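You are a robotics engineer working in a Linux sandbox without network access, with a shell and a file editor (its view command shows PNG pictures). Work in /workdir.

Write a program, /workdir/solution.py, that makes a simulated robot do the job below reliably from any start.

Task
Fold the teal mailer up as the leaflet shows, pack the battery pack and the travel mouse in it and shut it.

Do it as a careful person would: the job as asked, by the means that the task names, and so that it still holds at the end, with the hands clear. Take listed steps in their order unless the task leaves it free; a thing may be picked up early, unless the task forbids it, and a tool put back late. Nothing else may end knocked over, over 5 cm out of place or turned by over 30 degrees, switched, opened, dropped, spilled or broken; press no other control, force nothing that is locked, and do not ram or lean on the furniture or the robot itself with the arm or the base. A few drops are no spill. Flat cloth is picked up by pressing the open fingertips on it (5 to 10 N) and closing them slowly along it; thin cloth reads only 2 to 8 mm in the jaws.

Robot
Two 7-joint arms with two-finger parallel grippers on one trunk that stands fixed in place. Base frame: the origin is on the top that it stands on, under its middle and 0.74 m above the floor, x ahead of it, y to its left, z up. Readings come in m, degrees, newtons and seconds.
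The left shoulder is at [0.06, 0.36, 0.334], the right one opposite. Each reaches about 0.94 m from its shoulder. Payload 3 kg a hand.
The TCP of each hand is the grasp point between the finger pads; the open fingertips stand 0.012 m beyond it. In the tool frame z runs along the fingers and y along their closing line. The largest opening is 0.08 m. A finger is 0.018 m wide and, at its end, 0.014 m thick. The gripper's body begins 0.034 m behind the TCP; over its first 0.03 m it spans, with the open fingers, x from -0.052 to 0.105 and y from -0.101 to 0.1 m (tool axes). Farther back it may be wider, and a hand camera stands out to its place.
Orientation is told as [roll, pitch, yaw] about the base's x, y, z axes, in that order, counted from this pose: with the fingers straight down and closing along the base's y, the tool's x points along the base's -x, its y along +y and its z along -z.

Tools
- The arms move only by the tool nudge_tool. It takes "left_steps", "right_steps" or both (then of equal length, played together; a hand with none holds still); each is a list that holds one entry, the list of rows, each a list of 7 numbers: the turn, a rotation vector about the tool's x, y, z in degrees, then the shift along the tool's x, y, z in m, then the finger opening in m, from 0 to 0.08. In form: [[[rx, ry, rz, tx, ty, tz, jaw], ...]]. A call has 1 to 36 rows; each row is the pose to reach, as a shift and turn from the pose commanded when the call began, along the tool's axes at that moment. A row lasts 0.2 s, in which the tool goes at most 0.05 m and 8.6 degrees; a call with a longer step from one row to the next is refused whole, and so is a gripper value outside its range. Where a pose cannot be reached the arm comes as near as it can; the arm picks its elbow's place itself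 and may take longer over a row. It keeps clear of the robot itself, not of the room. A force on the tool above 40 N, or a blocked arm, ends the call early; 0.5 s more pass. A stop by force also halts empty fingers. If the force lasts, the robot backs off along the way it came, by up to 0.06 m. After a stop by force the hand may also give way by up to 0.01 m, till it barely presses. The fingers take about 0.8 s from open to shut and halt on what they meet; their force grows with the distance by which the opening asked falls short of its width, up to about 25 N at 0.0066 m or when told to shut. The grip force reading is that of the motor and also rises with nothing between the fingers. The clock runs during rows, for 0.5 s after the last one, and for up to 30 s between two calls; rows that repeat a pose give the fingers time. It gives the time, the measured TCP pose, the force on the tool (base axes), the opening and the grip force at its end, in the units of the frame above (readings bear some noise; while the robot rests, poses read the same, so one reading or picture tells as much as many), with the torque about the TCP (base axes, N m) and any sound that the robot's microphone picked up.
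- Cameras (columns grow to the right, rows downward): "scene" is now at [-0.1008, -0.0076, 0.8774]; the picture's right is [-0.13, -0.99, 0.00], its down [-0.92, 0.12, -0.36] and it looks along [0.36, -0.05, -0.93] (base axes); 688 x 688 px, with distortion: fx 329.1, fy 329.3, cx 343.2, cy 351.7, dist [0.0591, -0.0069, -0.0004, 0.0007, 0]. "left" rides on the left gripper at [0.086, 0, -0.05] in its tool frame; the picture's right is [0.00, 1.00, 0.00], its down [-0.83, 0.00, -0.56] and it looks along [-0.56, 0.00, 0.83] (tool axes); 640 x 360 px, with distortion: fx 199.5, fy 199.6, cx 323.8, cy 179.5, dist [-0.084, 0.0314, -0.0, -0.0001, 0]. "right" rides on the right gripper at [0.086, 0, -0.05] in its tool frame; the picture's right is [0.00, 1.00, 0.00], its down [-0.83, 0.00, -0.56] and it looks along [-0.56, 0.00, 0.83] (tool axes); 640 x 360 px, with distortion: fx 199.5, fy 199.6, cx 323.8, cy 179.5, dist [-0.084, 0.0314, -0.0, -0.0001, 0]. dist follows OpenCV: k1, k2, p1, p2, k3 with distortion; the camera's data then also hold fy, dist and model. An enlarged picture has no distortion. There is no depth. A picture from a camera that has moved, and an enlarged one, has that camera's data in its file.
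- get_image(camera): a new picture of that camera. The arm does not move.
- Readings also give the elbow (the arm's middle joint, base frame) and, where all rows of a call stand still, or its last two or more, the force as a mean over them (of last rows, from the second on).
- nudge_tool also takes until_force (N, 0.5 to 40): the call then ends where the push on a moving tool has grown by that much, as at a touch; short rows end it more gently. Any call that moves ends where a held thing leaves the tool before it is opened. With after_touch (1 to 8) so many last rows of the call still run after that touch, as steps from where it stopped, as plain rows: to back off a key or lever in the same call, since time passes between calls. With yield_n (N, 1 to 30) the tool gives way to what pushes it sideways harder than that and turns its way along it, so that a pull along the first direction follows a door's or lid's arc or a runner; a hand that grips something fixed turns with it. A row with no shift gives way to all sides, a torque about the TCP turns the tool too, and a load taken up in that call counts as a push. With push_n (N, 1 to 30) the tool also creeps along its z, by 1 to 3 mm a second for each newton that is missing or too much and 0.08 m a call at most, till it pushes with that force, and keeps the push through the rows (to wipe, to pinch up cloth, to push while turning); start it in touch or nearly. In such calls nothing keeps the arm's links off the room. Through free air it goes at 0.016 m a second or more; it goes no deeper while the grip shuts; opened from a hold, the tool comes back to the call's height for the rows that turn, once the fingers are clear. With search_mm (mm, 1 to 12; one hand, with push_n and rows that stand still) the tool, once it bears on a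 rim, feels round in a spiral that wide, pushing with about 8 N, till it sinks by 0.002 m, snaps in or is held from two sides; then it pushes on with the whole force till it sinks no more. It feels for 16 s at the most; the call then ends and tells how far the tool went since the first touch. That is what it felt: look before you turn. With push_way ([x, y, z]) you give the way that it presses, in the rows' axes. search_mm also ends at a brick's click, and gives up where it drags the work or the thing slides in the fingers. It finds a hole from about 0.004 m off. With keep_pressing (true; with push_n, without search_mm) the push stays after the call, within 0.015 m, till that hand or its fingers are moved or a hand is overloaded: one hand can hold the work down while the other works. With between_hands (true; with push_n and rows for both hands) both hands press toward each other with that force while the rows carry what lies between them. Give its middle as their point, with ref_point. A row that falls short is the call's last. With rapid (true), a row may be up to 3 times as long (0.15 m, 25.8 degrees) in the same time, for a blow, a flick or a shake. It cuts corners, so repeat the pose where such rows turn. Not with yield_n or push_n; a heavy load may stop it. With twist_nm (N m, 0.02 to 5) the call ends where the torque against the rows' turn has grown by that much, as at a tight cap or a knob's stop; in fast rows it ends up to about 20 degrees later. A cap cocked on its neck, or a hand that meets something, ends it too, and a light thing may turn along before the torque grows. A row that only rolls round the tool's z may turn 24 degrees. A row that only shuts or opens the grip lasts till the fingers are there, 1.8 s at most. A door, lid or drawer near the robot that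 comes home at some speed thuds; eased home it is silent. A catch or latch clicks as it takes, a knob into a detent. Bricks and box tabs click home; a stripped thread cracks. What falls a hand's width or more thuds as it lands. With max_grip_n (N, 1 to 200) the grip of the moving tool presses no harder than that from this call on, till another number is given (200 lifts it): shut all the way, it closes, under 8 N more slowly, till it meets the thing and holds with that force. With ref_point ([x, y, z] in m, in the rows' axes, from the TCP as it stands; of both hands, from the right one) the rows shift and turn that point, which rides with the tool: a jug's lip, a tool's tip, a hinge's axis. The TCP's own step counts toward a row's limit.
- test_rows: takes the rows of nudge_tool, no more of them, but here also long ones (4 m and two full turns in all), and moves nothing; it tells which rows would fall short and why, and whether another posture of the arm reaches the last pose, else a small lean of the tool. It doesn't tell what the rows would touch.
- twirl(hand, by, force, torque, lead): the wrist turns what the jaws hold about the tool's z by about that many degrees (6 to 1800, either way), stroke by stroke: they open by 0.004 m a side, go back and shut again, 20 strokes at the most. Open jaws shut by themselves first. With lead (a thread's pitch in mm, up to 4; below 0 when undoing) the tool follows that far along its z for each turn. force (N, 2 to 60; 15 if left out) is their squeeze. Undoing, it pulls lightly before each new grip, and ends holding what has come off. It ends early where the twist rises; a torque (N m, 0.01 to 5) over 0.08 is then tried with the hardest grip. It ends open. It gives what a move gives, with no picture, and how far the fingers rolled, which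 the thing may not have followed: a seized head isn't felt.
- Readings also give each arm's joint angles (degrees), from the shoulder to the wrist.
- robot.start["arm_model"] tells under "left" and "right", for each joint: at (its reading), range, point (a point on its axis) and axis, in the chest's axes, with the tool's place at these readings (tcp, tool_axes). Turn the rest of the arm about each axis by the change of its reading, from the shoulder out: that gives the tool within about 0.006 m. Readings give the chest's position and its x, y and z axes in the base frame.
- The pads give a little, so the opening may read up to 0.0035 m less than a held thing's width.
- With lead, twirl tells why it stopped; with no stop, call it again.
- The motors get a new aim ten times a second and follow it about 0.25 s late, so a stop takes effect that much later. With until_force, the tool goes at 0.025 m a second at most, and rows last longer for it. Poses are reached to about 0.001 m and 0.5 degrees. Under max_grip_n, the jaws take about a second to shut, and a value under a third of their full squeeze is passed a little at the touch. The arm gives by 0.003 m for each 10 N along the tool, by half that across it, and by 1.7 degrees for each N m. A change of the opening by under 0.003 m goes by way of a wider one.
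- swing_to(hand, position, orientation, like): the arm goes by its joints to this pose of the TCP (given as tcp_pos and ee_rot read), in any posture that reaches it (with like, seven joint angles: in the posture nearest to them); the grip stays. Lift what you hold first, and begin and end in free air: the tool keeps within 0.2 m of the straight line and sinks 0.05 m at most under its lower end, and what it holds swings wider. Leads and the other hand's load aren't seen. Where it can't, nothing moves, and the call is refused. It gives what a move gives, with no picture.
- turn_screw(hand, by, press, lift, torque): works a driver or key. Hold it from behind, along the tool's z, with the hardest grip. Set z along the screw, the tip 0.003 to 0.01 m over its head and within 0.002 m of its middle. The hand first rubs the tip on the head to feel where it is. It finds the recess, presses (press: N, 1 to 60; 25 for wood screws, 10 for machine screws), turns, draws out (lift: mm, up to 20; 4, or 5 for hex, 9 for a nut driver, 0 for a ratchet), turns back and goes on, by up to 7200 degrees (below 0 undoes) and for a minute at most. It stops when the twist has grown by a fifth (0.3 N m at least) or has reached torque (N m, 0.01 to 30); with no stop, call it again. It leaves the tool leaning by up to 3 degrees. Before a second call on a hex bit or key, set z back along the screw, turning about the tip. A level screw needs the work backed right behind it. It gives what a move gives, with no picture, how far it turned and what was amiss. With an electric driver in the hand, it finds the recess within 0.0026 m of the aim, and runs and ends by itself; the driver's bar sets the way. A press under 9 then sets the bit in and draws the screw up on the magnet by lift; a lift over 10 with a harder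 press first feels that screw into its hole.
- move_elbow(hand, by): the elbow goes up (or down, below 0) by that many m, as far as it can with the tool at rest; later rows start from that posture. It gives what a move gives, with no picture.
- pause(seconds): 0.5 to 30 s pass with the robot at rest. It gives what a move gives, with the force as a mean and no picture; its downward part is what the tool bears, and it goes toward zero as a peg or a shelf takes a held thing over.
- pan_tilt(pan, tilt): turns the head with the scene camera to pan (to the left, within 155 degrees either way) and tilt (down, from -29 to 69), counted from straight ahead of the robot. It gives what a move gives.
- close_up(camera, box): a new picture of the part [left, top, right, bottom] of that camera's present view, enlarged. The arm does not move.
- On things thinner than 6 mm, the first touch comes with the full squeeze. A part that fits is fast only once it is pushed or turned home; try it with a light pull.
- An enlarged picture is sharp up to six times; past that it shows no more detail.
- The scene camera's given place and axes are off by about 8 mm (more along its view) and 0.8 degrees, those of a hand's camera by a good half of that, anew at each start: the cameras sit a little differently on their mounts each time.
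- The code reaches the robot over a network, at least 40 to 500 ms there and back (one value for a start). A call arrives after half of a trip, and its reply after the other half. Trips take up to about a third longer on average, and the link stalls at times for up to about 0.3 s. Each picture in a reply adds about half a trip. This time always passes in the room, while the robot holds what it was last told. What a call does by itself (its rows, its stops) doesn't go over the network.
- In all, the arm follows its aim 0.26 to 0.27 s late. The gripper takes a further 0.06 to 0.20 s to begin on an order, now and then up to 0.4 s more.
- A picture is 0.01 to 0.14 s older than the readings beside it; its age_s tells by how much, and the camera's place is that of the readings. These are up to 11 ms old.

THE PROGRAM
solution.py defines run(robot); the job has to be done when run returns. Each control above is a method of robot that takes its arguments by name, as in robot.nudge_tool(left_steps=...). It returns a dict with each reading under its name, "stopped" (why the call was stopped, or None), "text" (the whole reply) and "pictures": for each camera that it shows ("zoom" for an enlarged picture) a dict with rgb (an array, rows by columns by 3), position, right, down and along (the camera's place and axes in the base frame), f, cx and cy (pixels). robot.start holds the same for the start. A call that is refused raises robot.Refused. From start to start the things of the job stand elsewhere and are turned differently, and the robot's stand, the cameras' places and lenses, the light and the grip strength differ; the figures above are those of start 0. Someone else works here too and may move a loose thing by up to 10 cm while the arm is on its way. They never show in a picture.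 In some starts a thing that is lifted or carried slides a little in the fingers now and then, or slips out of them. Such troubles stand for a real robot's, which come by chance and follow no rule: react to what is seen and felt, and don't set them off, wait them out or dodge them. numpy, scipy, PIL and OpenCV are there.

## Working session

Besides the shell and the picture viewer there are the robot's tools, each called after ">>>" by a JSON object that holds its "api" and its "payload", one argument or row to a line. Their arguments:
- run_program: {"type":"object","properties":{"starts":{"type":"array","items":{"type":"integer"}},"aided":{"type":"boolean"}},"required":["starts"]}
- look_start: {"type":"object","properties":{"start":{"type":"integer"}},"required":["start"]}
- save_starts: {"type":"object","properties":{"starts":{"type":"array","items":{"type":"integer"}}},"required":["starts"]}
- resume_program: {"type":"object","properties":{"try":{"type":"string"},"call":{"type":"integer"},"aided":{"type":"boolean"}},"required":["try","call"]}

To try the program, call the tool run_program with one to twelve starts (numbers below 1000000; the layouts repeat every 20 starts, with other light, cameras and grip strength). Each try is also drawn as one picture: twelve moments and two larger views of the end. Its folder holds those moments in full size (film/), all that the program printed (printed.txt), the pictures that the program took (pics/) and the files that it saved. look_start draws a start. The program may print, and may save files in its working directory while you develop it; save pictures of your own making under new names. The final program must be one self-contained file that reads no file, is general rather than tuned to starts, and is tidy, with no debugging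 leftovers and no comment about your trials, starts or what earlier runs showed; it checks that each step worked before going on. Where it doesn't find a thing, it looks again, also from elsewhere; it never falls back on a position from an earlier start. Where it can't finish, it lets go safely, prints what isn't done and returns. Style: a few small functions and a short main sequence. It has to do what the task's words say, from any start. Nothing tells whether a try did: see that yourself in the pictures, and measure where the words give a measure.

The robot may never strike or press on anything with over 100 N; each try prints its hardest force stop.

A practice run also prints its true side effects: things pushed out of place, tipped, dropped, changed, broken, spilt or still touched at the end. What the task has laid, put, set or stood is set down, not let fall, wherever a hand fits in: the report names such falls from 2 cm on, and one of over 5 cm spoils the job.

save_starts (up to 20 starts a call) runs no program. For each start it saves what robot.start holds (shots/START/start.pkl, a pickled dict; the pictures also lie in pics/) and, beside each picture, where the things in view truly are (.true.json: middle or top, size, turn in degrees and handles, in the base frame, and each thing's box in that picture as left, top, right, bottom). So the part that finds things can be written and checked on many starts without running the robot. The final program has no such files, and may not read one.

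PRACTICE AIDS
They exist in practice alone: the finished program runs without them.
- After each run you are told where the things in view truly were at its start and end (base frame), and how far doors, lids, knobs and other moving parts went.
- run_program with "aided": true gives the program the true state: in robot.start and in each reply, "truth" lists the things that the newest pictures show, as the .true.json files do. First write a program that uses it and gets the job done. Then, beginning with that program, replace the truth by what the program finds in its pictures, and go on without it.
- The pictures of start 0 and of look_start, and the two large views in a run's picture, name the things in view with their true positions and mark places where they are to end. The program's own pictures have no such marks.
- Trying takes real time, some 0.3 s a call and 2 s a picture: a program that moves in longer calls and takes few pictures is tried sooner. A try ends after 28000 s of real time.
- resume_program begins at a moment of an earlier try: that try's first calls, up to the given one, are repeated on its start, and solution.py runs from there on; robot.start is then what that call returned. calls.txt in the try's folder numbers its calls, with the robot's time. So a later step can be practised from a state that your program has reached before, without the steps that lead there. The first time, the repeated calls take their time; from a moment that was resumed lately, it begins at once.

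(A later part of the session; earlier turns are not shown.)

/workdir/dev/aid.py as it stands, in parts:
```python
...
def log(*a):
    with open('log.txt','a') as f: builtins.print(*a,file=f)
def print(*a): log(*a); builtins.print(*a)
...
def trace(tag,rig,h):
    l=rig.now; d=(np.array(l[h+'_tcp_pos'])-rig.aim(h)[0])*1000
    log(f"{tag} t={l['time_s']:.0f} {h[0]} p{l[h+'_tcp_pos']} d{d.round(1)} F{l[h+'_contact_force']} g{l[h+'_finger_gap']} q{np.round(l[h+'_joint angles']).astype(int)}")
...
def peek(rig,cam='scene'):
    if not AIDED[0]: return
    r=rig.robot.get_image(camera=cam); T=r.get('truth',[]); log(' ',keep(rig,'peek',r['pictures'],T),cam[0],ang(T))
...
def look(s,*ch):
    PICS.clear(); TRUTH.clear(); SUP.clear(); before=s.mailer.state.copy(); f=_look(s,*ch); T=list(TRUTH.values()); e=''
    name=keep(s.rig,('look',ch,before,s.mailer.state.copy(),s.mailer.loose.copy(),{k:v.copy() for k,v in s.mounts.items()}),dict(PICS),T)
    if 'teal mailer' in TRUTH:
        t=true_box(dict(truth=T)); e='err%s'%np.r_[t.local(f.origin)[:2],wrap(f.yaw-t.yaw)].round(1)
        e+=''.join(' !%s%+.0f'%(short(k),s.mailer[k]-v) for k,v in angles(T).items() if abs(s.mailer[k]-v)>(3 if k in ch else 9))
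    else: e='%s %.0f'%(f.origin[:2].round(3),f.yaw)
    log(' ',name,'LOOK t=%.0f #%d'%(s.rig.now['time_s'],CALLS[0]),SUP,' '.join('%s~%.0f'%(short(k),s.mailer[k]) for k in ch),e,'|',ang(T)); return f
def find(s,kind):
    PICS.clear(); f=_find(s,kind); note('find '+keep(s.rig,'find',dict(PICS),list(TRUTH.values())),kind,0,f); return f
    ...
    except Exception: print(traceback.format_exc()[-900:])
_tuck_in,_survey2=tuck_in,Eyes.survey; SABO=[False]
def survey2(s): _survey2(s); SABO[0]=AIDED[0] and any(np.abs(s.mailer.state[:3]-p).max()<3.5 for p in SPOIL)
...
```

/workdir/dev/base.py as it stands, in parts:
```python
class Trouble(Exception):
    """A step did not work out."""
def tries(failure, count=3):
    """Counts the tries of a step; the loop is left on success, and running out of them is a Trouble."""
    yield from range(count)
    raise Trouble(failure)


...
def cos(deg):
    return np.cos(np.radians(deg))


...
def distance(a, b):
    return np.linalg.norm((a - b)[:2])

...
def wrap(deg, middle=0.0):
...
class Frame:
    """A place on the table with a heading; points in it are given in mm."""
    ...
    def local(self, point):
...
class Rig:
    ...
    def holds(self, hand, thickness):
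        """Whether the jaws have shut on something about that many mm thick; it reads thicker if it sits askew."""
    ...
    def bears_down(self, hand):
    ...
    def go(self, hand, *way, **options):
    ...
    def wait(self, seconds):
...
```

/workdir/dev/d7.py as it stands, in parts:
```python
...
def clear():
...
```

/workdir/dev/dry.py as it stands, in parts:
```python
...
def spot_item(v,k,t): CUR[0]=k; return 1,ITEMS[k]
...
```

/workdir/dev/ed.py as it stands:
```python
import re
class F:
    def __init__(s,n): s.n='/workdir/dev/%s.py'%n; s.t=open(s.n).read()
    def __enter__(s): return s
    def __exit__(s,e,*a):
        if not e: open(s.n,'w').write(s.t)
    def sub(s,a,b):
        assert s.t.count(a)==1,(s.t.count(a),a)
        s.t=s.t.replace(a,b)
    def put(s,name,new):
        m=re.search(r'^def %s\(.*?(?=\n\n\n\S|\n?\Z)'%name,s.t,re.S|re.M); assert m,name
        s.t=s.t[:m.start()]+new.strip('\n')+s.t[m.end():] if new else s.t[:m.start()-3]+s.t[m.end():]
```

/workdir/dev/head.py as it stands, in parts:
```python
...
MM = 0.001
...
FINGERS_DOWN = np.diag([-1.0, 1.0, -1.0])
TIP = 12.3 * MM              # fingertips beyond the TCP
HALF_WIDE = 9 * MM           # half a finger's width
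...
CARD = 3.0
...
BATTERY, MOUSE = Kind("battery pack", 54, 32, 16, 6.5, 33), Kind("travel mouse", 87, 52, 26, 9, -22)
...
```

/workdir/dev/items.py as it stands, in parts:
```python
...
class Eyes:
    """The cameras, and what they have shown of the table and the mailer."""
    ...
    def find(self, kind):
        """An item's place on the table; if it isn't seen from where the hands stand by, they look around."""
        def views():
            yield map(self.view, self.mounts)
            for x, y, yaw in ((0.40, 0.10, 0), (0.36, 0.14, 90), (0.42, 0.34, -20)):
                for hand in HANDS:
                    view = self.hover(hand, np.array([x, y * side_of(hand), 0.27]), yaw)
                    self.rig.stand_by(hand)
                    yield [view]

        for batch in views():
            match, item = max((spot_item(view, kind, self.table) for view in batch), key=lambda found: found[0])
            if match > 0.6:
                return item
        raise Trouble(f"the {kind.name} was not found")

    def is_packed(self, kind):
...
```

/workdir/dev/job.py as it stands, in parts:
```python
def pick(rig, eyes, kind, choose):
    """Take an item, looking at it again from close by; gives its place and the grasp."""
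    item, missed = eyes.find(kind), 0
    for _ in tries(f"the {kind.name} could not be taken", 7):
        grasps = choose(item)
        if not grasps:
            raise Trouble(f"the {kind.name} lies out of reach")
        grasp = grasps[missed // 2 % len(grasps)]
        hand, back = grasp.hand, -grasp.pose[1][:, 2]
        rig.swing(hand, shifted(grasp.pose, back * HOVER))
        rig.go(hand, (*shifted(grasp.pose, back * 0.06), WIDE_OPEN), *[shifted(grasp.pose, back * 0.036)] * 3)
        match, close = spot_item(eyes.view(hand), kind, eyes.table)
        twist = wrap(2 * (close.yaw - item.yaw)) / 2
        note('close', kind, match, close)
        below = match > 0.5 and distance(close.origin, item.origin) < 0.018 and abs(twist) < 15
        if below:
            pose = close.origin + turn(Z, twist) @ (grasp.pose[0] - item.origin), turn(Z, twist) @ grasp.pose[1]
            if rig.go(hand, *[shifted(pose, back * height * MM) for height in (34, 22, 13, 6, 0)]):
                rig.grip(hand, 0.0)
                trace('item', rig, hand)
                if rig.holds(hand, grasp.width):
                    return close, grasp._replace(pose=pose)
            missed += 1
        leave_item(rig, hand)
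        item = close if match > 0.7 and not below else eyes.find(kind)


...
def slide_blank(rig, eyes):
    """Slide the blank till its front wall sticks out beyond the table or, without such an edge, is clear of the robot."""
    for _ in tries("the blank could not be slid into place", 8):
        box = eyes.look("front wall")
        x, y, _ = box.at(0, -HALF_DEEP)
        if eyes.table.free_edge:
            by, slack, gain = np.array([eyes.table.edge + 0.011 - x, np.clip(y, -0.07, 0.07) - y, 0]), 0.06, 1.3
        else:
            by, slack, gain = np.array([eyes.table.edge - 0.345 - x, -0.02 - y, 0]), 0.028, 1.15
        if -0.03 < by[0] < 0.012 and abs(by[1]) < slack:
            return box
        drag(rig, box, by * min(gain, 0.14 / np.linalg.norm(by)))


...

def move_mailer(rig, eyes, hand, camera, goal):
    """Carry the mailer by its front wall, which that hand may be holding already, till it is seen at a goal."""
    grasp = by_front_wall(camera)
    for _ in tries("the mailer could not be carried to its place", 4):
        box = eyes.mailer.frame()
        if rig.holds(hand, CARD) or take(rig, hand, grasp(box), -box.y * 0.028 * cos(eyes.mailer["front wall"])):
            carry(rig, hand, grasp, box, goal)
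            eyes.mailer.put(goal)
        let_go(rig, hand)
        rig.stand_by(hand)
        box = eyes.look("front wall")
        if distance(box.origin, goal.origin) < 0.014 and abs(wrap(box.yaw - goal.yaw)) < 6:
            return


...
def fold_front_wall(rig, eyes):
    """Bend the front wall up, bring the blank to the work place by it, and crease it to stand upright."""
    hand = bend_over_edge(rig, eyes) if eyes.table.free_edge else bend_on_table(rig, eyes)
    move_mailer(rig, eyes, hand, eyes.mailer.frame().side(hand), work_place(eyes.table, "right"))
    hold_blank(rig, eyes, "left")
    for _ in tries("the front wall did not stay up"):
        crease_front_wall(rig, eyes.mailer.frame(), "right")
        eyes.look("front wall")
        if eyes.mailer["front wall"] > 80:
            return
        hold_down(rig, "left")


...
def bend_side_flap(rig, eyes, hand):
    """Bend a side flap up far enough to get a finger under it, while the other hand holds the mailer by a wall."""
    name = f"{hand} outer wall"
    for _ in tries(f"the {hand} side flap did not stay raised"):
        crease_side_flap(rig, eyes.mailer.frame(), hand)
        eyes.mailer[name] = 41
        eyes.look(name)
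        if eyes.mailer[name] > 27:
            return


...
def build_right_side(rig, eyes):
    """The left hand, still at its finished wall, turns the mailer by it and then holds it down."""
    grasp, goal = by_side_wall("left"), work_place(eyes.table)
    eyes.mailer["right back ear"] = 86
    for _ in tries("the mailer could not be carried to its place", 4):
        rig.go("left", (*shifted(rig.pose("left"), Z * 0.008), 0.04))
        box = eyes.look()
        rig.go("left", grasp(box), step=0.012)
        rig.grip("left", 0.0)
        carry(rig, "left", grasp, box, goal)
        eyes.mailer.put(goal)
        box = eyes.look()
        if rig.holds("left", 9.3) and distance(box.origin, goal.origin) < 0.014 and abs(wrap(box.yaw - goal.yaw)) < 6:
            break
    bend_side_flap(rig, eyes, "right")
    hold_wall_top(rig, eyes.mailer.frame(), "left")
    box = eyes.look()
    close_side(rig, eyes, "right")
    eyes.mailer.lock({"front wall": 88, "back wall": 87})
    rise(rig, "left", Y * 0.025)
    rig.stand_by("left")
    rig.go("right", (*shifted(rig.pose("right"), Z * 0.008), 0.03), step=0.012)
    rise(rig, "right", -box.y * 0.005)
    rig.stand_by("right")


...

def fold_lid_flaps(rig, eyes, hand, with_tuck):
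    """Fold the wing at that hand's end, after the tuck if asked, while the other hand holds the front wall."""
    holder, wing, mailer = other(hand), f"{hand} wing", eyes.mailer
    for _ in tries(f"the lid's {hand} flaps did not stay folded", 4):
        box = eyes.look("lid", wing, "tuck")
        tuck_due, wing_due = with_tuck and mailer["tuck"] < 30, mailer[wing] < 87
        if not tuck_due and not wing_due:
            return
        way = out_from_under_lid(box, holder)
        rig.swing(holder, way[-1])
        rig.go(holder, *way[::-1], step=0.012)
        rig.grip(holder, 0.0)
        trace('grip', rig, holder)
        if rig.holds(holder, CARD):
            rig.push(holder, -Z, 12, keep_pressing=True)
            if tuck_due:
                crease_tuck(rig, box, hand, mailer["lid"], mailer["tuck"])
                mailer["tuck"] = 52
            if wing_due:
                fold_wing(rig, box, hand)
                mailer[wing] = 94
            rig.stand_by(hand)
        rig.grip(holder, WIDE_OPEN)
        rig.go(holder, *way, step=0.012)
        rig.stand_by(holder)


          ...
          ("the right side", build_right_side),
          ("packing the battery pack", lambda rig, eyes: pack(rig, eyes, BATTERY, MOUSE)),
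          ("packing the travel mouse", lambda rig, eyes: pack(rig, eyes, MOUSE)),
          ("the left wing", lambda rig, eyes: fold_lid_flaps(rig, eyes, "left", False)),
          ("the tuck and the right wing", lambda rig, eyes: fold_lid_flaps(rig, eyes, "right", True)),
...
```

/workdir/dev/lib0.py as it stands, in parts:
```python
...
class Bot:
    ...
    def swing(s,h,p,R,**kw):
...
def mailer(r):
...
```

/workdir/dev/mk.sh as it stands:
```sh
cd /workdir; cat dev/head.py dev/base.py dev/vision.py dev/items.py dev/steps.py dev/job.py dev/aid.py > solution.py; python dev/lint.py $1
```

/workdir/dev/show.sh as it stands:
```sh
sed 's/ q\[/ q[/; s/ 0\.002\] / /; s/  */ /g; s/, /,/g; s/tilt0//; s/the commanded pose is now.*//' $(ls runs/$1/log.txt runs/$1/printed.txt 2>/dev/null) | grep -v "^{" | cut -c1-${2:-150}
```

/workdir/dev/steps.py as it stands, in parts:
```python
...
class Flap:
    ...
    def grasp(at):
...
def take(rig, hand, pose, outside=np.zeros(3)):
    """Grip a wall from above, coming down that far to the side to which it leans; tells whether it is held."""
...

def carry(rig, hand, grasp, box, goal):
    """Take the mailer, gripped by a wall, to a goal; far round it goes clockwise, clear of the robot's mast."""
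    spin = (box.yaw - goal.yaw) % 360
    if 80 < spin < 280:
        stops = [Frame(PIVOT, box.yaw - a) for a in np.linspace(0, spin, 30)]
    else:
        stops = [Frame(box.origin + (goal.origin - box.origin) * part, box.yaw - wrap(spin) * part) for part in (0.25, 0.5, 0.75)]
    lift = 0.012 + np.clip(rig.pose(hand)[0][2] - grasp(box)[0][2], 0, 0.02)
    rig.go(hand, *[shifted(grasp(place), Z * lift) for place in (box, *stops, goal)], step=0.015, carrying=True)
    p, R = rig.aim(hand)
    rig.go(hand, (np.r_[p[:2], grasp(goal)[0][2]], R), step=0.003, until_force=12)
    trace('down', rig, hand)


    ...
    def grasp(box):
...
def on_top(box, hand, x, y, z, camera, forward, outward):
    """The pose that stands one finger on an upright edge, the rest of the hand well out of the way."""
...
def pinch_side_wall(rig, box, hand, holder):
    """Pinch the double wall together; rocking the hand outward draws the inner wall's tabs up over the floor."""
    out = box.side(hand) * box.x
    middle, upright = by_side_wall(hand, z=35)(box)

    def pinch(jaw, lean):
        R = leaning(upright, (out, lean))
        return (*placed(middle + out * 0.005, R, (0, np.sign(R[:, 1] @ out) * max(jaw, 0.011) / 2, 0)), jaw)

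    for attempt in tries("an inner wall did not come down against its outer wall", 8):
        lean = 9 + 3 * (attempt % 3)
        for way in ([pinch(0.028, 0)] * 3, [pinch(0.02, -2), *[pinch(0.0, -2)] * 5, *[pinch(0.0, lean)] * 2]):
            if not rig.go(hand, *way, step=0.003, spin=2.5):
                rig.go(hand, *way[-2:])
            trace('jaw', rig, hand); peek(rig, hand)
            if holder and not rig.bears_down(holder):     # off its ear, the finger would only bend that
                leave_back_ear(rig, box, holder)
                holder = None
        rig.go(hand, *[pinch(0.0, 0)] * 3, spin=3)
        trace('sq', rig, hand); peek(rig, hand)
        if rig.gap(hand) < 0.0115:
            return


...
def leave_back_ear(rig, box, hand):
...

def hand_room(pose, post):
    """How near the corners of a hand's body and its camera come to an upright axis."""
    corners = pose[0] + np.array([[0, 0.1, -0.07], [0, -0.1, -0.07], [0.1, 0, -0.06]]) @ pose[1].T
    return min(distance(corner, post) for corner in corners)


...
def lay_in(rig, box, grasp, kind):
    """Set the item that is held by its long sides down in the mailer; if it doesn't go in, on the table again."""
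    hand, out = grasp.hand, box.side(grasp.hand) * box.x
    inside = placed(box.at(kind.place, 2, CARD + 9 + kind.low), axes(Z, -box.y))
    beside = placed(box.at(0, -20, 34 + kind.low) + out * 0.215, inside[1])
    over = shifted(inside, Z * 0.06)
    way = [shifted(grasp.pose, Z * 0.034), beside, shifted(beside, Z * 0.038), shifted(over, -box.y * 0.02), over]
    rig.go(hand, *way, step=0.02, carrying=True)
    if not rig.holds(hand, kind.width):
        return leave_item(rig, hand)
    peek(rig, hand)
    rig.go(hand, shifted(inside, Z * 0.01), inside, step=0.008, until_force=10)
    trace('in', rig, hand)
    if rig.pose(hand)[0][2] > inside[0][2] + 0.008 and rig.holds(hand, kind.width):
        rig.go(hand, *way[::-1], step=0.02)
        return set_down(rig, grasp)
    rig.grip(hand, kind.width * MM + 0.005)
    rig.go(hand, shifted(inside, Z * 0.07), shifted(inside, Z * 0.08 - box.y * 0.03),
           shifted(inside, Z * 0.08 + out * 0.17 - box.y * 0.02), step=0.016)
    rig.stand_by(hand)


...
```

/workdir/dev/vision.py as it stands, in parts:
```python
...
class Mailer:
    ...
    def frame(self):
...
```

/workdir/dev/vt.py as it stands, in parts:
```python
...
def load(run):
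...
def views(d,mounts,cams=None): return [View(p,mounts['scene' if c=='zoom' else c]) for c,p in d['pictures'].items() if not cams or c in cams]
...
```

View /workdir/pics/m.png

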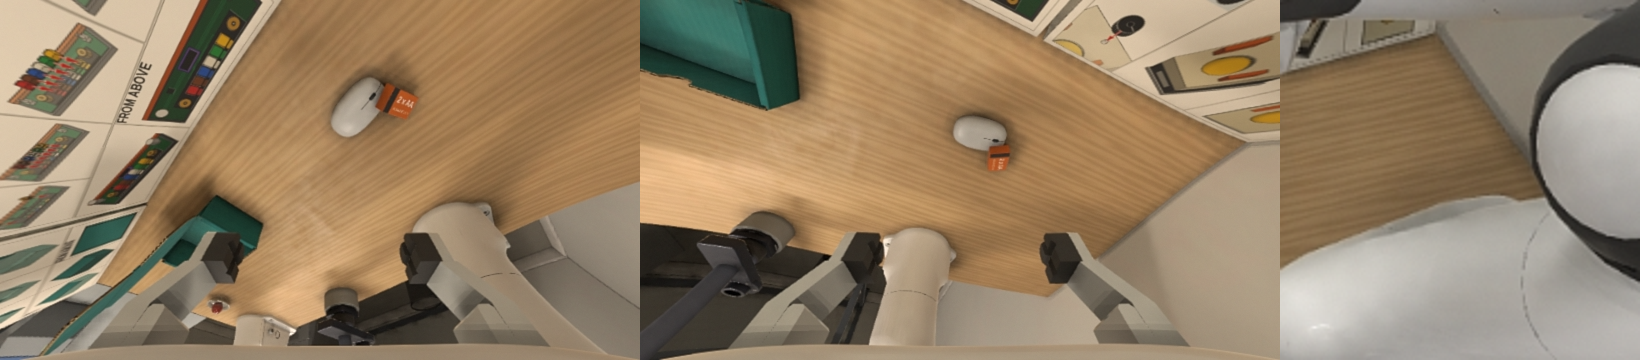

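```bash
cd /workdir && cat > dev/curl.py <<'E'
import glob,re,pickle,sys
for d in sorted(glob.glob('runs/0[78]*_start*')):
    try: L=open(d+'/log.txt').read().split('\n')
    except: continue
    out=[];A={};tl=0
    for i,l in enumerate(L):
        if re.match(r'\s+p\d+',l):
            for k,v in re.findall(r'([A-Za-z]+)=(-?\d+)',l.split('|')[-1]): A[k]=int(v)
        m=re.match(r'(up) t=\d+ (\w) ',l)
        if m:
            s=m[2].upper(); B=dict(re.findall(r'([A-Za-z]+)=(-?\d+)',L[i+1]))
            out.append(f"{s}: FE{A.get(s+'FE')} BE{A.get(s+'BE')} BW{A.get('BW')} FW{A.get('FW')}->{B.get(s+'OW','.')}")
    if out: print(d[5:].replace('start',''),' | '.join(out))
E
python dev/curl.py | tail -52; sh dev/show.sh 084_start88 170 | grep -B22 'p41' 
```

```text
070_11 L: FE89 BE89 BWNone FW90->86 | R: FE88 BE72 BW85 FW87->82
070_13 L: FE86 BE87 BW0 FW90->86 | R: FE86 BE86 BW82 FW86->85
070_17 L: FE86 BE85 BWNone FW90->87 | R: FE84 BE86 BW83 FW88->84
070_18 L: FE87 BE87 BWNone FW90->85 | R: FE87 BE86 BW84 FW88->84
070_2 L: FE85 BE86 BWNone FW90->85 | R: FE84 BE84 BW83 FW87->85
070_5 L: FE86 BE86 BWNone FW90->85 | R: FE86 BE86 BW84 FW86->84
070_7 L: FE87 BE86 BWNone FW90->86 | R: FE87 BE87 BW84 FW87->85
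070_8 L: FE88 BE89 BWNone FW90->86 | R: FE86 BE89 BW84 FW88->85
071_20 L: FE87 BE88 BWNone FW90->85 | R: FE87 BE74 BW85 FW88->85
071_23 L: FE86 BE86 BWNone FW90->84 | R: FE84 BE73 BW85 FW87->85
071_24 L: FE86 BE86 BWNone FW91->85 | R: FE85 BE86 BW84 FW88->84
071_25 L: FE87 BE87 BW0 FW90->86 | R: FE86 BE72 BW85 FW86->64
071_29 L: FE87 BE87 BWNone FW90->85 | R: FE86 BE87 BW84 FW86->86
071_32 L: FE86 BE85 BWNone FW90->85 | R: FE86 BE86 BW85 FW86->86
071_33 L: FE87 BE86 BWNone FW90->. | L: FE87 BE86 BWNone FW90->86 | R: FE86 BE69 BW85 FW85->4 | R: FE86 BE69 BW85 FW85->. | R: FE86 BE69 BW85 FW85->6
071_35 L: FE86 BE86 BWNone FW90->86 | R: FE86 BE87 BW84 FW86->84
071_36 L: FE87 BE85 BWNone FW90->86 | R: FE85 BE85 BW84 FW88->86
071_39 L: FE85 BE86 BWNone FW90->86 | R: FE85 BE85 BW83 FW86->85
079_26 L: FE86 BE87 BWNone FW90->85 | R: FE86 BE86 BW85 FW88->86
079_34 L: FE86 BE86 BWNone FW90->86 | R: FE85 BE87 BW84 FW87->84
080_41 L: FE86 BE86 BWNone FW90->85 | R: FE87 BE86 BW84 FW88->84
080_43 L: FE86 BE86 BWNone FW90->85 | R: FE87 BE87 BW84 FW88->85
080_44 L: FE86 BE85 BWNone FW90->85 | R: FE85 BE86 BW84 FW87->86
080_46 L: FE85 BE86 BWNone FW90->85 | R: FE85 BE86 BW84 FW86->84
080_51 L: FE86 BE86 BWNone FW90->86 | R: FE85 BE86 BW84 FW88->85
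080_53 L: FE85 BE85 BW0 FW90->86 | R: FE86 BE86 BW84 FW87->84
080_54 L: FE85 BE85 BWNone FW90->. | L: FE85 BE85 BWNone FW90->84 | R: FE85 BE66 BW84 FW87->4 | R: FE85 BE68 BW84 FW87->. | R: FE85 BE68 BW84 FW87->6
080_56 L: FE86 BE86 BWNone FW90->4 | L: FE86 BE86 BWNone FW90->73 | R: FE86 BE86 BW84 FW88->85
080_58 L: FE86 BE86 BWNone FW90->85 | R: FE86 BE86 BW84 FW87->86
081_40 L: FE85 BE85 BW0 FW90->86 | R: FE84 BE85 BW85 FW88->84
081_45 L: FE86 BE86 BW0 FW90->86 | R: FE85 BE84 BW83 FW86->84
081_54 L: FE86 BE85 BWNone FW90->84 | R: FE85 BE85 BW84 FW88->86
081_55 L: FE87 BE88 BWNone FW90->85 | R: FE87 BE87 BW84 FW88->85
081_58 L: FE87 BE85 BWNone FW90->85 | R: FE85 BE86 BW84 FW87->86
081_62 L: FE88 BE89 BWNone FW90->86 | R: FE88 BE89 BW84 FW86->85
081_66 L: FE86 BE88 BWNone FW90->85 | R: FE86 BE88 BW84 FW88->85
081_67 L: FE86 BE84 BWNone FW90->86 | R: FE86 BE85 BW85 FW88->85
081_69 L: FE87 BE87 BWNone FW90->85 | R: FE87 BE87 BW85 FW88->85
081_70 L: FE86 BE85 BWNone FW90->84 | R: FE84 BE85 BW84 FW86->84
081_72 L: FE88 BE87 BW0 FW90->85
081_77 L: FE85 BE85 BWNone FW90->85 | R: FE85 BE85 BW84 FW88->85
084_40 L: FE85 BE85 BW0 FW90->85 | R: FE84 BE85 BW84 FW88->84
084_45 L: FE85 BE86 BW0 FW90->86 | R: FE84 BE85 BW85 FW88->84
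084_58 L: FE87 BE85 BWNone FW90->85 | R: FE85 BE85 BW85 FW88->85
084_72 L: FE87 BE86 BW0 FW90->84 | R: FE87 BE88 BW84 FW88->85
084_82 L: FE87 BE87 BWNone FW90->85 | R: FE87 BE89 BW84 FW88->86
084_83 L: FE86 BE85 BWNone FW90->86 | R: FE84 BE85 BW84 FW88->85
084_86 L: FE85 BE85 BWNone FW90->84 | R: FE85 BE86 BW83 FW87->85
084_87 L: FE87 BE88 BWNone FW90->86 | R: FE87 BE87 BW85 FW88->84
084_88 L: FE86 BE86 BWNone FW90->86 | R: FE85 BE67 BW84 FW88->5 | R: FE85 BE67 BW84 FW88->. | R: FE85 BE67 BW84 FW88->.
084_93 L: FE86 BE86 BW0 FW90->86 | R: FE86 BE86 BW83 FW87->84
084_97 L: FE85 BE86 BWNone FW90->85 | R: FE85 BE86 BW82 FW87->85
lifted t=356 l p[0.563,-0.0828,0.0506] d[ 0.2 -0.4 -0. ] F[1.2,-2.2,-0.7] g0.0707 q[ 38 66 4 53 0 91 -84]
lid t=366 l p[0.3928,0.0302,0.2096] d[0. 0.1 0.2] F[0.9,-1.0,-0.4] g0.0027 q[ 37 0 -2 141 48 51 -125]
 p30 r BW=91 lid=9 tuck=-9 @[0.378,0.069] -125
 p31 LOOK t=370 #186 [0.37,0.37] err[ 0.4 0.4 -0.1] | @[0.378,0.069] -125
ear3 t=382 r p[0.3339,-0.056,0.0591] d[-1.8 0.3 5.8] F[-5.2,3.0,19.7] g0.0803 q[ 62 16 -21 148 -92 6 -9]
 p32 r lid=4 RBE=103 tuck=-0 @[0.377,0.069] -124
eased t=389 r p[0.3395,-0.0604,0.0623] d[-0.8 0.1 3.8] F[-0.8,1.1,13.3] g0.0803 q[ 62 16 -21 149 -89 6 -14]
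 p33 r BW=85 lid=-7 @[0.378,0.068] -124
 p34 LOOK t=389 #199 [0.51] BW~83 err[ 0.5 -0.7 0.3] | RBE=101 @[0.378,0.068] -124
90 t=401 l p[0.4291,0.1606,0.1227] d[ 0.5 -0.8 -0.7] F[0.1,0.7,-0.5] g0.0 q[ 27 3 1 153 0 24 -6]
 p35 l LBE=89 LFE=89 LIW=4 LOW=86 LWT=4 @[0.377,0.068] -124
over t=406 l p[0.4082,0.1299,0.0748] d[ 0.4 -0.9 0.2] F[0.7,-0.8,2.1] g0.06 q[ 30 11 3 152 -2 16 0]
 p36 l LIW=10 LOW=90 LWT=80 RBE=103 @[0.376,0.068] -123
145 t=409 l p[0.4121,0.1351,0.0401] d[ 0.8 -0.9 0.5] F[-1.5,-1.2,0.8] g0.0361 q[ 29 18 2 151 -3 11 0]
 p37 l LBE=91 LIW=46 LWT=98 RBE=107 @[0.376,0.067] -123
 p38 LOOK t=409 #210 [0.33,0.33] err[ 0.5 -0. 0.1] !LIW+12 !LWT-9 | LIW=48 @[0.376,0.067] -123
jaw t=413 l p[0.4109,0.1372,0.035] d[ 1. -0.3 0. ] F[1.3,1.7,0.1] g0.0264 q[ 30 19 2 151 -3 10 2]
 p39 l LBE=90 LIW=57 RBE=108 @[0.375,0.066] -123
STOP 415.2 #213 nudge_tool stopped in row 4 (right hand): the force on the tool passed its limit at 40 N (the readings are from after the stop); 
jaw t=416 l p[0.4149,0.1439,0.0376] d[ 0.3 -0.8 1.7] F[0.7,-2.4,8.6] g0.0088 q[ 9 20 20 151 10 11 -15]
 p40 l LIW=111 LWT=69 RBE=67 ROW=-3 @[0.372,0.062] -123 tilt8
sq t=425 l p[0.4148,0.1432,0.0376] d[ 0.2 -1.4 2.6] F[-0.9,-3.8,10.5] g0.0089 q[ 30 18 1 151 -3 10 1]
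 p41 l BW=82 @[0.374,0.065] -123
```

```bash
cd /workdir && cat > dev/hold.py <<'E'
import glob,re,pickle,sys,numpy as np
exec(''.join(open('dev/%s.py'%f).read() for f in ('head','base')))
for d in sys.argv[1:]:
    L=open('runs/'+d+'/log.txt').read().split('\n'); print(d)
    i0=[i for i,l in enumerate(L) if l.startswith('ear3')][0]; i1=[i for i,l in enumerate(L) if l.startswith('== the right side')][0]
    for i in range(i0,i1):
        l=L[i]
        if l.startswith('STOP'): print('  ',l[:90])
        p=re.match(r'\s+(p\d+)',l)
        if not p or 'LOOK' in l: continue
        P=pickle.load(open(f'runs/{d}/{p[1]}.pkl','rb')); T={t['name'][12:]:t for t in P['truth'] if 'teal' in t['name']}; r=P['reply']
        if '' not in T: continue
        b=Frame(T['']['centre'],T['']['yaw']); R=Rotation.from_euler('xyz',r['right_ee_rot'],degrees=True).as_matrix()@FINGERS_DOWN
        inner=-np.sign(R[:,1]@b.x); f=np.array(r['right_tcp_pos'])+R@np.array([-HALF_WIDE,inner*.047,TIP])
        print('  ',L[i-1][:5],p[1],b.local(f).round(0),(np.array(r['right_contact_force'])@b.R).round(0),'RBE',T.get('right back ear',{}).get('now'),'BW',T.get('back wall',{}).get('now'),'tilt',T['']['tilt'],r['left_finger_gap'])
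E
python dev/hold.py 084_start88 084_start93 084_start40 080_start54 | cut -c1-120 | head -70; D=runs/084_start88 python dev/mont.py 2 640 p33 p38 p40 p42
```

```text
084_start88
   ear3  p32 [79. 29. 57.] [ 0. -6. 20.] RBE 103.2 BW 91.8 tilt 0 0.07
   eased p33 [79. 35. 59.] [-0. -1. 13.] RBE 101.9 BW 84.6 tilt 0 0.07
   90 t= p35 [79. 36. 59.] [ 1. -1. 11.] RBE 101.8 BW None tilt 0 0.0
   over  p36 [79. 35. 59.] [ 0. -1.  9.] RBE 103.0 BW None tilt 0 0.06
   145 t p37 [78. 34. 59.] [-0. -0.  9.] RBE 106.8 BW None tilt 0 0.0361
   jaw t p39 [76. 35. 59.] [-1. -1. 10.] RBE 108.4 BW None tilt 0 0.0264
   STOP 415.2 #213 nudge_tool stopped in row 4 (right hand): the force on the tool passed its
   jaw t p40 [71. 35. 59.] [-0. -0.  0.] RBE 67.4 BW None tilt 8 0.0088
   sq t= p41 [267. 260. 227.] [ 1. -0.  1.] RBE 67.5 BW 81.9 tilt 0 0.0089
   palm  p43 [268. 260. 227.] [ 0. -0. -0.] RBE 67.8 BW 81.7 tilt 0 0.0087
   seat  p44 [268. 260. 227.] [ 0. -0.  0.] RBE 67.8 BW 82.7 tilt 1 0.0094
   seat  p45 [268. 259. 227.] [ 1. -0.  0.] RBE 67.8 BW 83.6 tilt 0 0.0125
084_start93
   ear3  p35 [79. 28. 57.] [ 1. -7. 20.] RBE 100.7 BW 89.9 tilt 0 0.0697
   eased p36 [80. 35. 60.] [-1. -2. 13.] RBE 99.2 BW 83.1 tilt 0 0.0697
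   90 t= p38 [80. 35. 60.] [-0. -1. 10.] RBE 99.6 BW None tilt 0 0.0
   over  p39 [80. 36. 60.] [-1. -1. 10.] RBE 99.9 BW None tilt 0 0.0598
   STOP 430.1 #224 nudge_tool stopped in row 11 (left hand): the held thing left the tool; th
   145 t p40 [79. 35. 59.] [-0. -2.  9.] RBE 101.9 BW None tilt 0 0.0329
   jaw t p42 [78. 33. 59.] [ 0. -2. 11.] RBE 104.1 BW None tilt 0 0.0278
   jaw t p43 [77. 32. 59.] [-1. -2. 10.] RBE 104.9 BW None tilt 0 0.0109
   sq t= p44 [77. 32. 59.] [-1. -1. 10.] RBE 104.5 BW None tilt 0 0.0092
   palm  p46 [78. 33. 59.] [-0. -2. 10.] RBE 104.0 BW None tilt 0 0.0091
   seat  p47 [78. 33. 59.] [-0. -1.  9.] RBE 103.8 BW None tilt 0 0.0094
   seat  p48 [78. 33. 59.] [ 0. -2. 11.] RBE 104.0 BW None tilt 0 0.0126
084_start40
   ear3  p31 [76. 28. 57.] [-1. -7. 19.] RBE 102.9 BW 92.4 tilt 0 0.0697
   eased p32 [77. 35. 59.] [-1. -1. 11.] RBE 100.2 BW 85.8 tilt 0 0.0697
   90 t= p34 [77. 35. 59.] [-1. -1. 11.] RBE 100.5 BW None tilt 0 0.0002
   over  p35 [77. 36. 59.] [-1. -1. 11.] RBE 100.9 BW None tilt 0 0.0593
   STOP 389.5 #198 nudge_tool stopped in row 11 (left hand): the held thing left the tool; th
   145 t p36 [77. 34. 59.] [-1. -2. 11.] RBE 100.9 BW None tilt 0 0.0337
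   jaw t p38 [77. 34. 59.] [-0. -2. 11.] RBE 100.8 BW None tilt 0 0.028
   jaw t p39 [78. 34. 59.] [ 1. -1. 10.] RBE 96.2 BW None tilt 0 0.0113
   sq t= p40 [78. 34. 59.] [-0. -1. 10.] RBE 96.1 BW None tilt 0 0.0093
   palm  p42 [78. 34. 59.] [ 1. -1. 10.] RBE 96.5 BW None tilt 0 0.009
   seat  p43 [78. 34. 59.] [-1. -1. 10.] RBE 96.5 BW None tilt 0 0.0096
   seat  p44 [78. 34. 59.] [ 1. -1. 11.] RBE 96.6 BW None tilt 0 0.0127
080_start54
   ear3  p46 [77. 30. 57.] [ 0. -6. 19.] RBE 100.4 BW 91.2 tilt 0 0.0704
   eased p47 [78. 35. 59.] [-0. -2. 12.] RBE 98.0 BW 85.6 tilt 0 0.0704
   90 t= p49 [77. 36. 59.] [-0. -2. 11.] RBE 98.5 BW None tilt 0 0.0001
   over  p50 [78. 35. 59.] [-0. -2. 11.] RBE 98.6 BW None tilt 0 0.0604
   145 t p51 [78. 36. 59.] [ 0. -2. 11.] RBE 97.5 BW None tilt 0 0.0329
   jaw t p53 [76. 35. 59.] [-1. -1. 11.] RBE 100.1 BW None tilt 0 0.0241
   STOP 650.4 #302 nudge_tool stopped in row 4 (right hand): the force on the tool passed its
   jaw t p54 [76. 34. 60.] [-0. -0.  0.] RBE 80.7 BW None tilt 2 0.0128
   sq t= p55 [77. 35. 60.] [ 1. -0. -0.] RBE 80.7 BW None tilt 0 0.0116
   jaw t p56 [78. 35. 60.] [ 0. -0. -0.] RBE 80.7 BW None tilt 0 0.0243
   jaw t p57 [73. 36. 60.] [-1. -1.  0.] RBE 56.8 BW None tilt 10 0.0095
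   sq t= p58 [77. 35. 60.] [-0. -1.  0.] RBE 66.0 BW None tilt 0 0.0092
   palm  p60 [77. 35. 60.] [-1.  0.  0.] RBE 66.3 BW None tilt 0 0.0088
   seat  p61 [77. 35. 60.] [-0. -1.  1.] RBE 66.5 BW None tilt 0 0.0093
   seat  p62 [77. 35. 60.] [-0.  0.  0.] RBE 66.5 BW None tilt 0 0.0124
```

View /workdir/pics/m.png

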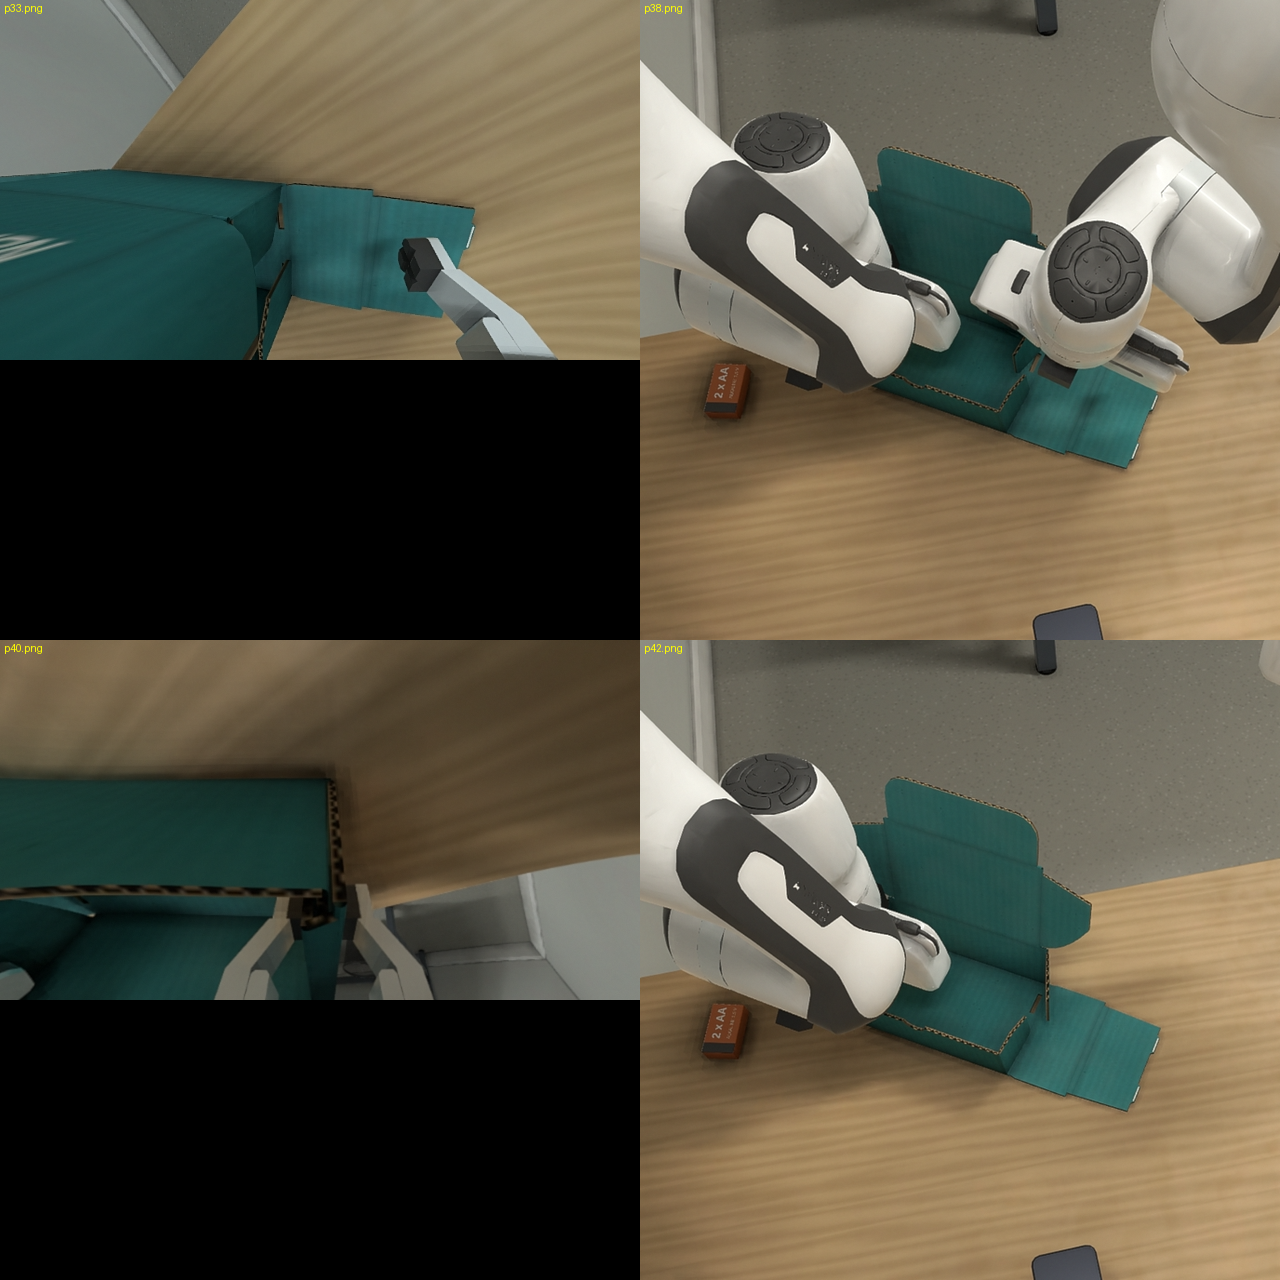

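```bash
cd /workdir && python dev/hold.py 070_start11 071_start20 071_start23 071_start25 071_start33 | cut -c1-100 | grep -v 'ear3\|eased\|90 t\|over\|palm\|seat' | head -64; grep -l 'right hand): the force' runs/07*/log.txt runs/08*/log.txt | wc -l
```

```text
070_start11
   145 t p35 [83. 30. 51.] [ 2. -2. 11.] RBE 95.4 BW None tilt 0 0.0324
   jaw t p37 [83. 30. 51.] [ 1. -1. 11.] RBE 95.4 BW None tilt 0 0.0241
   jaw t p38 [83. 30. 51.] [-0. -1. 11.] RBE 95.6 BW None tilt 0 0.0133
   sq t= p39 [83. 30. 51.] [ 0. -0. 12.] RBE 95.3 BW None tilt 0 0.012
   jaw t p40 [83. 30. 51.] [-0.  1. 12.] RBE 95.2 BW None tilt 0 0.0245
   jaw t p41 [83. 30. 51.] [ 2. -0. 12.] RBE 95.5 BW None tilt 0 0.0128
   sq t= p42 [84. 29. 51.] [ 1.  0. 12.] RBE 95.2 BW None tilt 0 0.0091
071_start20
   145 t p31 [84. 32. 51.] [ 1. -2.  9.] RBE 94.5 BW None tilt 0 0.0327
   jaw t p33 [83. 31. 51.] [ 2. -0. 11.] RBE 95.2 BW None tilt 0 0.024
   jaw t p34 [83. 31. 51.] [ 1. -0. 10.] RBE 95.4 BW None tilt 0 0.0128
   sq t= p35 [83. 31. 51.] [ 0. -1. 11.] RBE 94.7 BW None tilt 0 0.0093
071_start23
   145 t p34 [85. 32. 52.] [ 1. -1. 12.] RBE 92.7 BW None tilt 0 0.0337
   jaw t p36 [85. 32. 52.] [ 1. -2. 10.] RBE 92.3 BW None tilt 0 0.0238
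   jaw t p37 [84. 30. 52.] [ 1. -0. 11.] RBE 92.9 BW None tilt 0 0.013
   sq t= p38 [85. 31. 52.] [-0. -2. 11.] RBE 92.6 BW None tilt 0 0.0089
071_start25
   STOP 468.7 #197 nudge_tool stopped in row 11 (left hand): the held thing left the tool; th
   145 t p33 [84. 30. 51.] [-2. -2.  8.] RBE 94.1 BW None tilt 0 0.0334
   STOP 476.6 #203 nudge_tool stopped in row 4 (left hand): the held thing left the tool; the
   jaw t p35 [84. 29. 51.] [ 1. -1. 10.] RBE 95.0 BW None tilt 0 0.0239
   jaw t p36 [83. 29. 51.] [ 3.  0. 11.] RBE 96.1 BW None tilt 0 0.0134
   sq t= p37 [83. 28. 51.] [ 2.  0. 12.] RBE 95.6 BW None tilt 0 0.0092
071_start33
   145 t p38 [84. 31. 51.] [ 1. -1. 10.] RBE 91.9 BW None tilt 0 0.0335
   STOP 496.5 #218 nudge_tool stopped in row 5 (left hand): the held thing left the tool; the
   jaw t p40 [84. 31. 51.] [ 1. -1. 11.] RBE 92.3 BW None tilt 0 0.0226
   jaw t p41 [84. 29. 51.] [ 2. -1. 11.] RBE 92.6 BW None tilt 0 0.0144
   sq t= p42 [84. 29. 51.] [ 2. -1. 11.] RBE 92.5 BW None tilt 0 0.0133
   jaw t p43 [84. 29. 51.] [ 1. -1. 10.] RBE 92.6 BW None tilt 0 0.0245
   jaw t p44 [84. 30. 51.] [ 2.  0. 11.] RBE 93.1 BW None tilt 0 0.0139
   sq t= p45 [85. 29. 50.] [ 1.  0. 10.] RBE 92.5 BW None tilt 0 0.009
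8
```

```bash
cd /workdir && cat > /tmp/e.py <<'E'
import sys; sys.path.insert(0,'dev')
from ed import F
with F('steps') as f:
    f.sub('def carry(rig, hand, grasp, box, goal):','def carry(rig, hand, grasp, box, goal, lift=0.012):')
    f.sub('    lift = 0.012 + np.clip(','    lift += np.clip(')
    f.sub('''            if not rig.go(hand, *way, step=0.003, spin=2.5):
                rig.go(hand, *way[-2:])
            trace('jaw', rig, hand); peek(rig, hand)
            if holder and not rig.bears_down(holder):     # off its ear, the finger would only bend that
                leave_back_ear(rig, box, holder)
                holder = None
''','''            through = rig.go(hand, *way, step=0.003, spin=2.5)
            if holder and not rig.bears_down(holder):     # off its ear, the finger would only bend that
                leave_back_ear(rig, box, holder)
                holder = None
            if not through:
                rig.go(hand, *way[-2:])
            trace('jaw', rig, hand); peek(rig, hand)
''')
    f.sub('''def hand_room(pose, post):''','''def refold_back_ear(rig, box, hand):
    """Push the raised back wall's ear in again with one finger; where it sticks out, it jams the side flap."""
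    way = [on_top(box, hand, *point, -1, 20, 16) for point in ((130, 14, 130), (130, 14, 44), (95, 14, 44), (66, 20, 44))]
    rig.swing(hand, way[0])
    rig.go(hand, *way, step=0.007)
    trace('refolded', rig, hand); peek(rig, hand); peek(rig)
    rig.wait(6)
    rig.go(hand, *way[-2::-1], step=0.012)
    peek(rig)


def hand_room(pose, post):''')
    f.sub('inside[0][2] + 0.008 and rig.holds','inside[0][2] + (45 - kind.height) * MM and rig.holds')
with F('items') as f:
    f.sub('''        for batch in views():
            match, item = max((spot_item(view, kind, self.table) for view in batch), key=lambda found: found[0])
            if match > 0.6:
                return item
        raise Trouble(f"the {kind.name} was not found")
''','''        sightings = []
        for batch in views():
            sightings += [spot_item(view, kind, self.table) for view in batch]
            match, item = max(sightings, key=lambda sighting: sighting[0])
            if match > 0.6:
                break
        if match < 0.4:
            raise Trouble(f"the {kind.name} was not found")
        return item
''')
with F('job') as f:
    f.sub('''    for _ in tries(f"the {kind.name} could not be taken", 7):''','''    for attempt in tries(f"the {kind.name} could not be taken", 7):''')
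    f.sub('below = match > 0.5 and','below = match > 0.5 - 0.04 * attempt and')
    f.sub('''    for _ in tries("the mailer could not be carried to its place", 4):
        box = eyes.mailer.frame()
        if rig.holds(hand, CARD) or take(rig, hand, grasp(box), -box.y * 0.028 * cos(eyes.mailer["front wall"])):
            carry(rig, hand, grasp, box, goal)
''','''    for attempt in tries("the mailer could not be carried to its place", 4):
        box, wall = eyes.mailer.frame(), eyes.mailer["front wall"]
        if rig.holds(hand, CARD) or take(rig, hand, grasp(box), -box.y * 0.028 * cos(wall)):
            # Under a creased wall the blank stays level, and is lifted clear of the table's edge; else it trails.
            carry(rig, hand, grasp, box, goal, 0.022 + 0.007 * attempt if wall > 75 else 0.012 - 0.003 * attempt)
''')
    f.sub('''        box = eyes.look("front wall")
        if distance(box.origin, goal.origin) < 0.014 and abs(wrap(box.yaw - goal.yaw)) < 6:
            return
''','''        if arrived(eyes.look("front wall"), goal, attempt):
            return
''')
    f.sub('''def move_mailer(''','''def arrived(box, goal, attempt):
    """Whether the mailer is near enough to a goal; the last tries are given more slack."""
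    slack = max(1, 0.65 * attempt)
    return distance(box.origin, goal.origin) < 0.014 * slack and abs(wrap(box.yaw - goal.yaw)) < 6 * slack


def move_mailer(''')
    f.sub('''    for _ in tries("the mailer could not be carried to its place", 4):
        rig.go("left"''','''    for attempt in tries("the mailer could not be carried to its place", 4):
        rig.go("left"''')
    f.sub('''        box = eyes.look()
        if rig.holds("left", 9.3) and distance(box.origin, goal.origin) < 0.014 and abs(wrap(box.yaw - goal.yaw)) < 6:
''','''        if arrived(eyes.look(), goal, attempt) and rig.holds("left", 9.3):
''')
    f.sub('''    for _ in tries("the front wall did not stay up"):''','''    for attempt in tries("the front wall did not stay up"):''')
    f.sub('''if eyes.mailer["front wall"] > 80:''','''if eyes.mailer["front wall"] > 80 - 2 * attempt:''')
    f.sub('''    for _ in tries(f"the {hand} side flap did not stay raised"):
''','''    for attempt in tries(f"the {hand} side flap did not stay raised", 4):
        if attempt and eyes.mailer["back wall"] > 70:
            refold_back_ear(rig, eyes.mailer.frame(), hand)
''')
    f.sub('''def fold_lid_flaps(''','''def pack_both(rig, eyes):
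    """The battery pack goes in first, unless it would have to be carried over the mouse."""
    battery, mouse = (eyes.find(kind).origin[1] for kind in (BATTERY, MOUSE))
    first, second = (MOUSE, BATTERY) if 0 < mouse * battery < battery ** 2 else (BATTERY, MOUSE)
    pack(rig, eyes, first, second)
    pack(rig, eyes, second)


def fold_lid_flaps(''')
    f.sub('''          ("packing the battery pack", lambda rig, eyes: pack(rig, eyes, BATTERY, MOUSE)),
          ("packing the travel mouse", lambda rig, eyes: pack(rig, eyes, MOUSE)),
''','''          ("packing the battery pack and the travel mouse", pack_both),
''')
    f.sub('''    for _ in tries(f"the lid's {hand} flaps did not stay folded", 4):''','''    for attempt in tries(f"the lid's {hand} flaps did not stay folded", 5):''')
    f.sub('''mailer[wing] < 87''','''mailer[wing] < min(87, 93 - 3 * attempt)''')
s=open('dev/aid.py').read(); s=s[:s.index('_tuck_in,_survey2=')]
open('dev/aid0.py','w').write(s)
s+='''_crease,_pack,_survey2=crease_side_flap,pack,Eyes.survey; SABO=set()
def survey2(s):
    _survey2(s); k=int(round(s.rig.robot.start['left_tcp_pos'][0]*1e4))%4
    if AIDED[0] and k<2: SABO.add(('ear','mouse')[k]); log('TEST',SABO)
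def crease_side_flap(rig,box,hand):
    if hand=='right' and 'ear' in SABO:
        SABO.clear(); log('SPOILT ON PURPOSE'); way=[on_top(box,hand,*p,-1,20,16) for p in ((70,14,130),(70,14,46),(96,14,46),(80,14,46),(80,14,130))]
        rig.swing(hand,way[0]); rig.go(hand,*way[:3],step=.007); peek(rig); rig.go(hand,*way[3:],step=.01); peek(rig)
    _crease(rig,box,hand)
def pack(rig,eyes,kind,*w):
    if 'mouse' in SABO: SABO.clear(); _pack(rig,eyes,MOUSE,BATTERY); w=()
    _pack(rig,eyes,kind,*w)
Eyes.survey=survey2
'''
open('dev/aid.py','w').write(s)
E
python /tmp/e.py && sh dev/mk.sh && cat dev/d5.py | head -30; python - <<'E'
import pickle,glob
for s in range(20):
    try: r=pickle.load(open(f'/workdir/shots/{s}/start.pkl','rb')); print(s,int(round(r['left_tcp_pos'][0]*1e4))%4,r['left_tcp_pos'][0],end=' | ')
    except Exception as e: pass
print(sorted(int(x.split('/')[-1]) for x in glob.glob('/workdir/shots/*')))
E
for i in 084_start95 081_start55 071_start35 084_start86 081_start66; do grep -h edge runs/$i/log.txt; done
```

```text
lint ok 1856 lines
eyes.table=FT(.428); eyes.mailer.put(Frame((.213,-.109),78)); ITEMS.update({BATTERY:Frame((.313,.149),-175),MOUSE:Frame((.255,-.48),186)})
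rig.stand_by(*HANDS)
for name,stage in STAGES[1:]:
    stage(rig,eyes); m.report(name[:10])
give_up(rig)
0 1 0.5053 | 1 3 0.6487 | 2 1 0.6569 | 3 2 0.6042 | 4 0 0.6384 | 5 1 0.6605 | 6 0 0.5576 | 7 2 0.5666 | 8 3 0.5935 | 9 1 0.5137 | 10 3 0.5575 | 11 0 0.658 | 12 3 0.6475 | 13 3 0.5271 | 14 0 0.6152 | 15 1 0.4361 | 16 3 0.6631 | 17 2 0.6794 | 18 2 0.5818 | 19 0 0.5784 | [0, 1, 2, 3, 4, 5, 6, 7, 8, 9, 10, 11, 12, 13, 14, 15, 16, 17, 18, 19]
edge 0.428 [299.1 209.3  75.2]
edge 0.428 [300.4 209.9  75.1]
edge 0.428 [301.  209.4  75.3]
edge 0.544 [ 138.3 -151.5  285.4]
edge 0.544 [ 138.6 -151.9  285.5]
```

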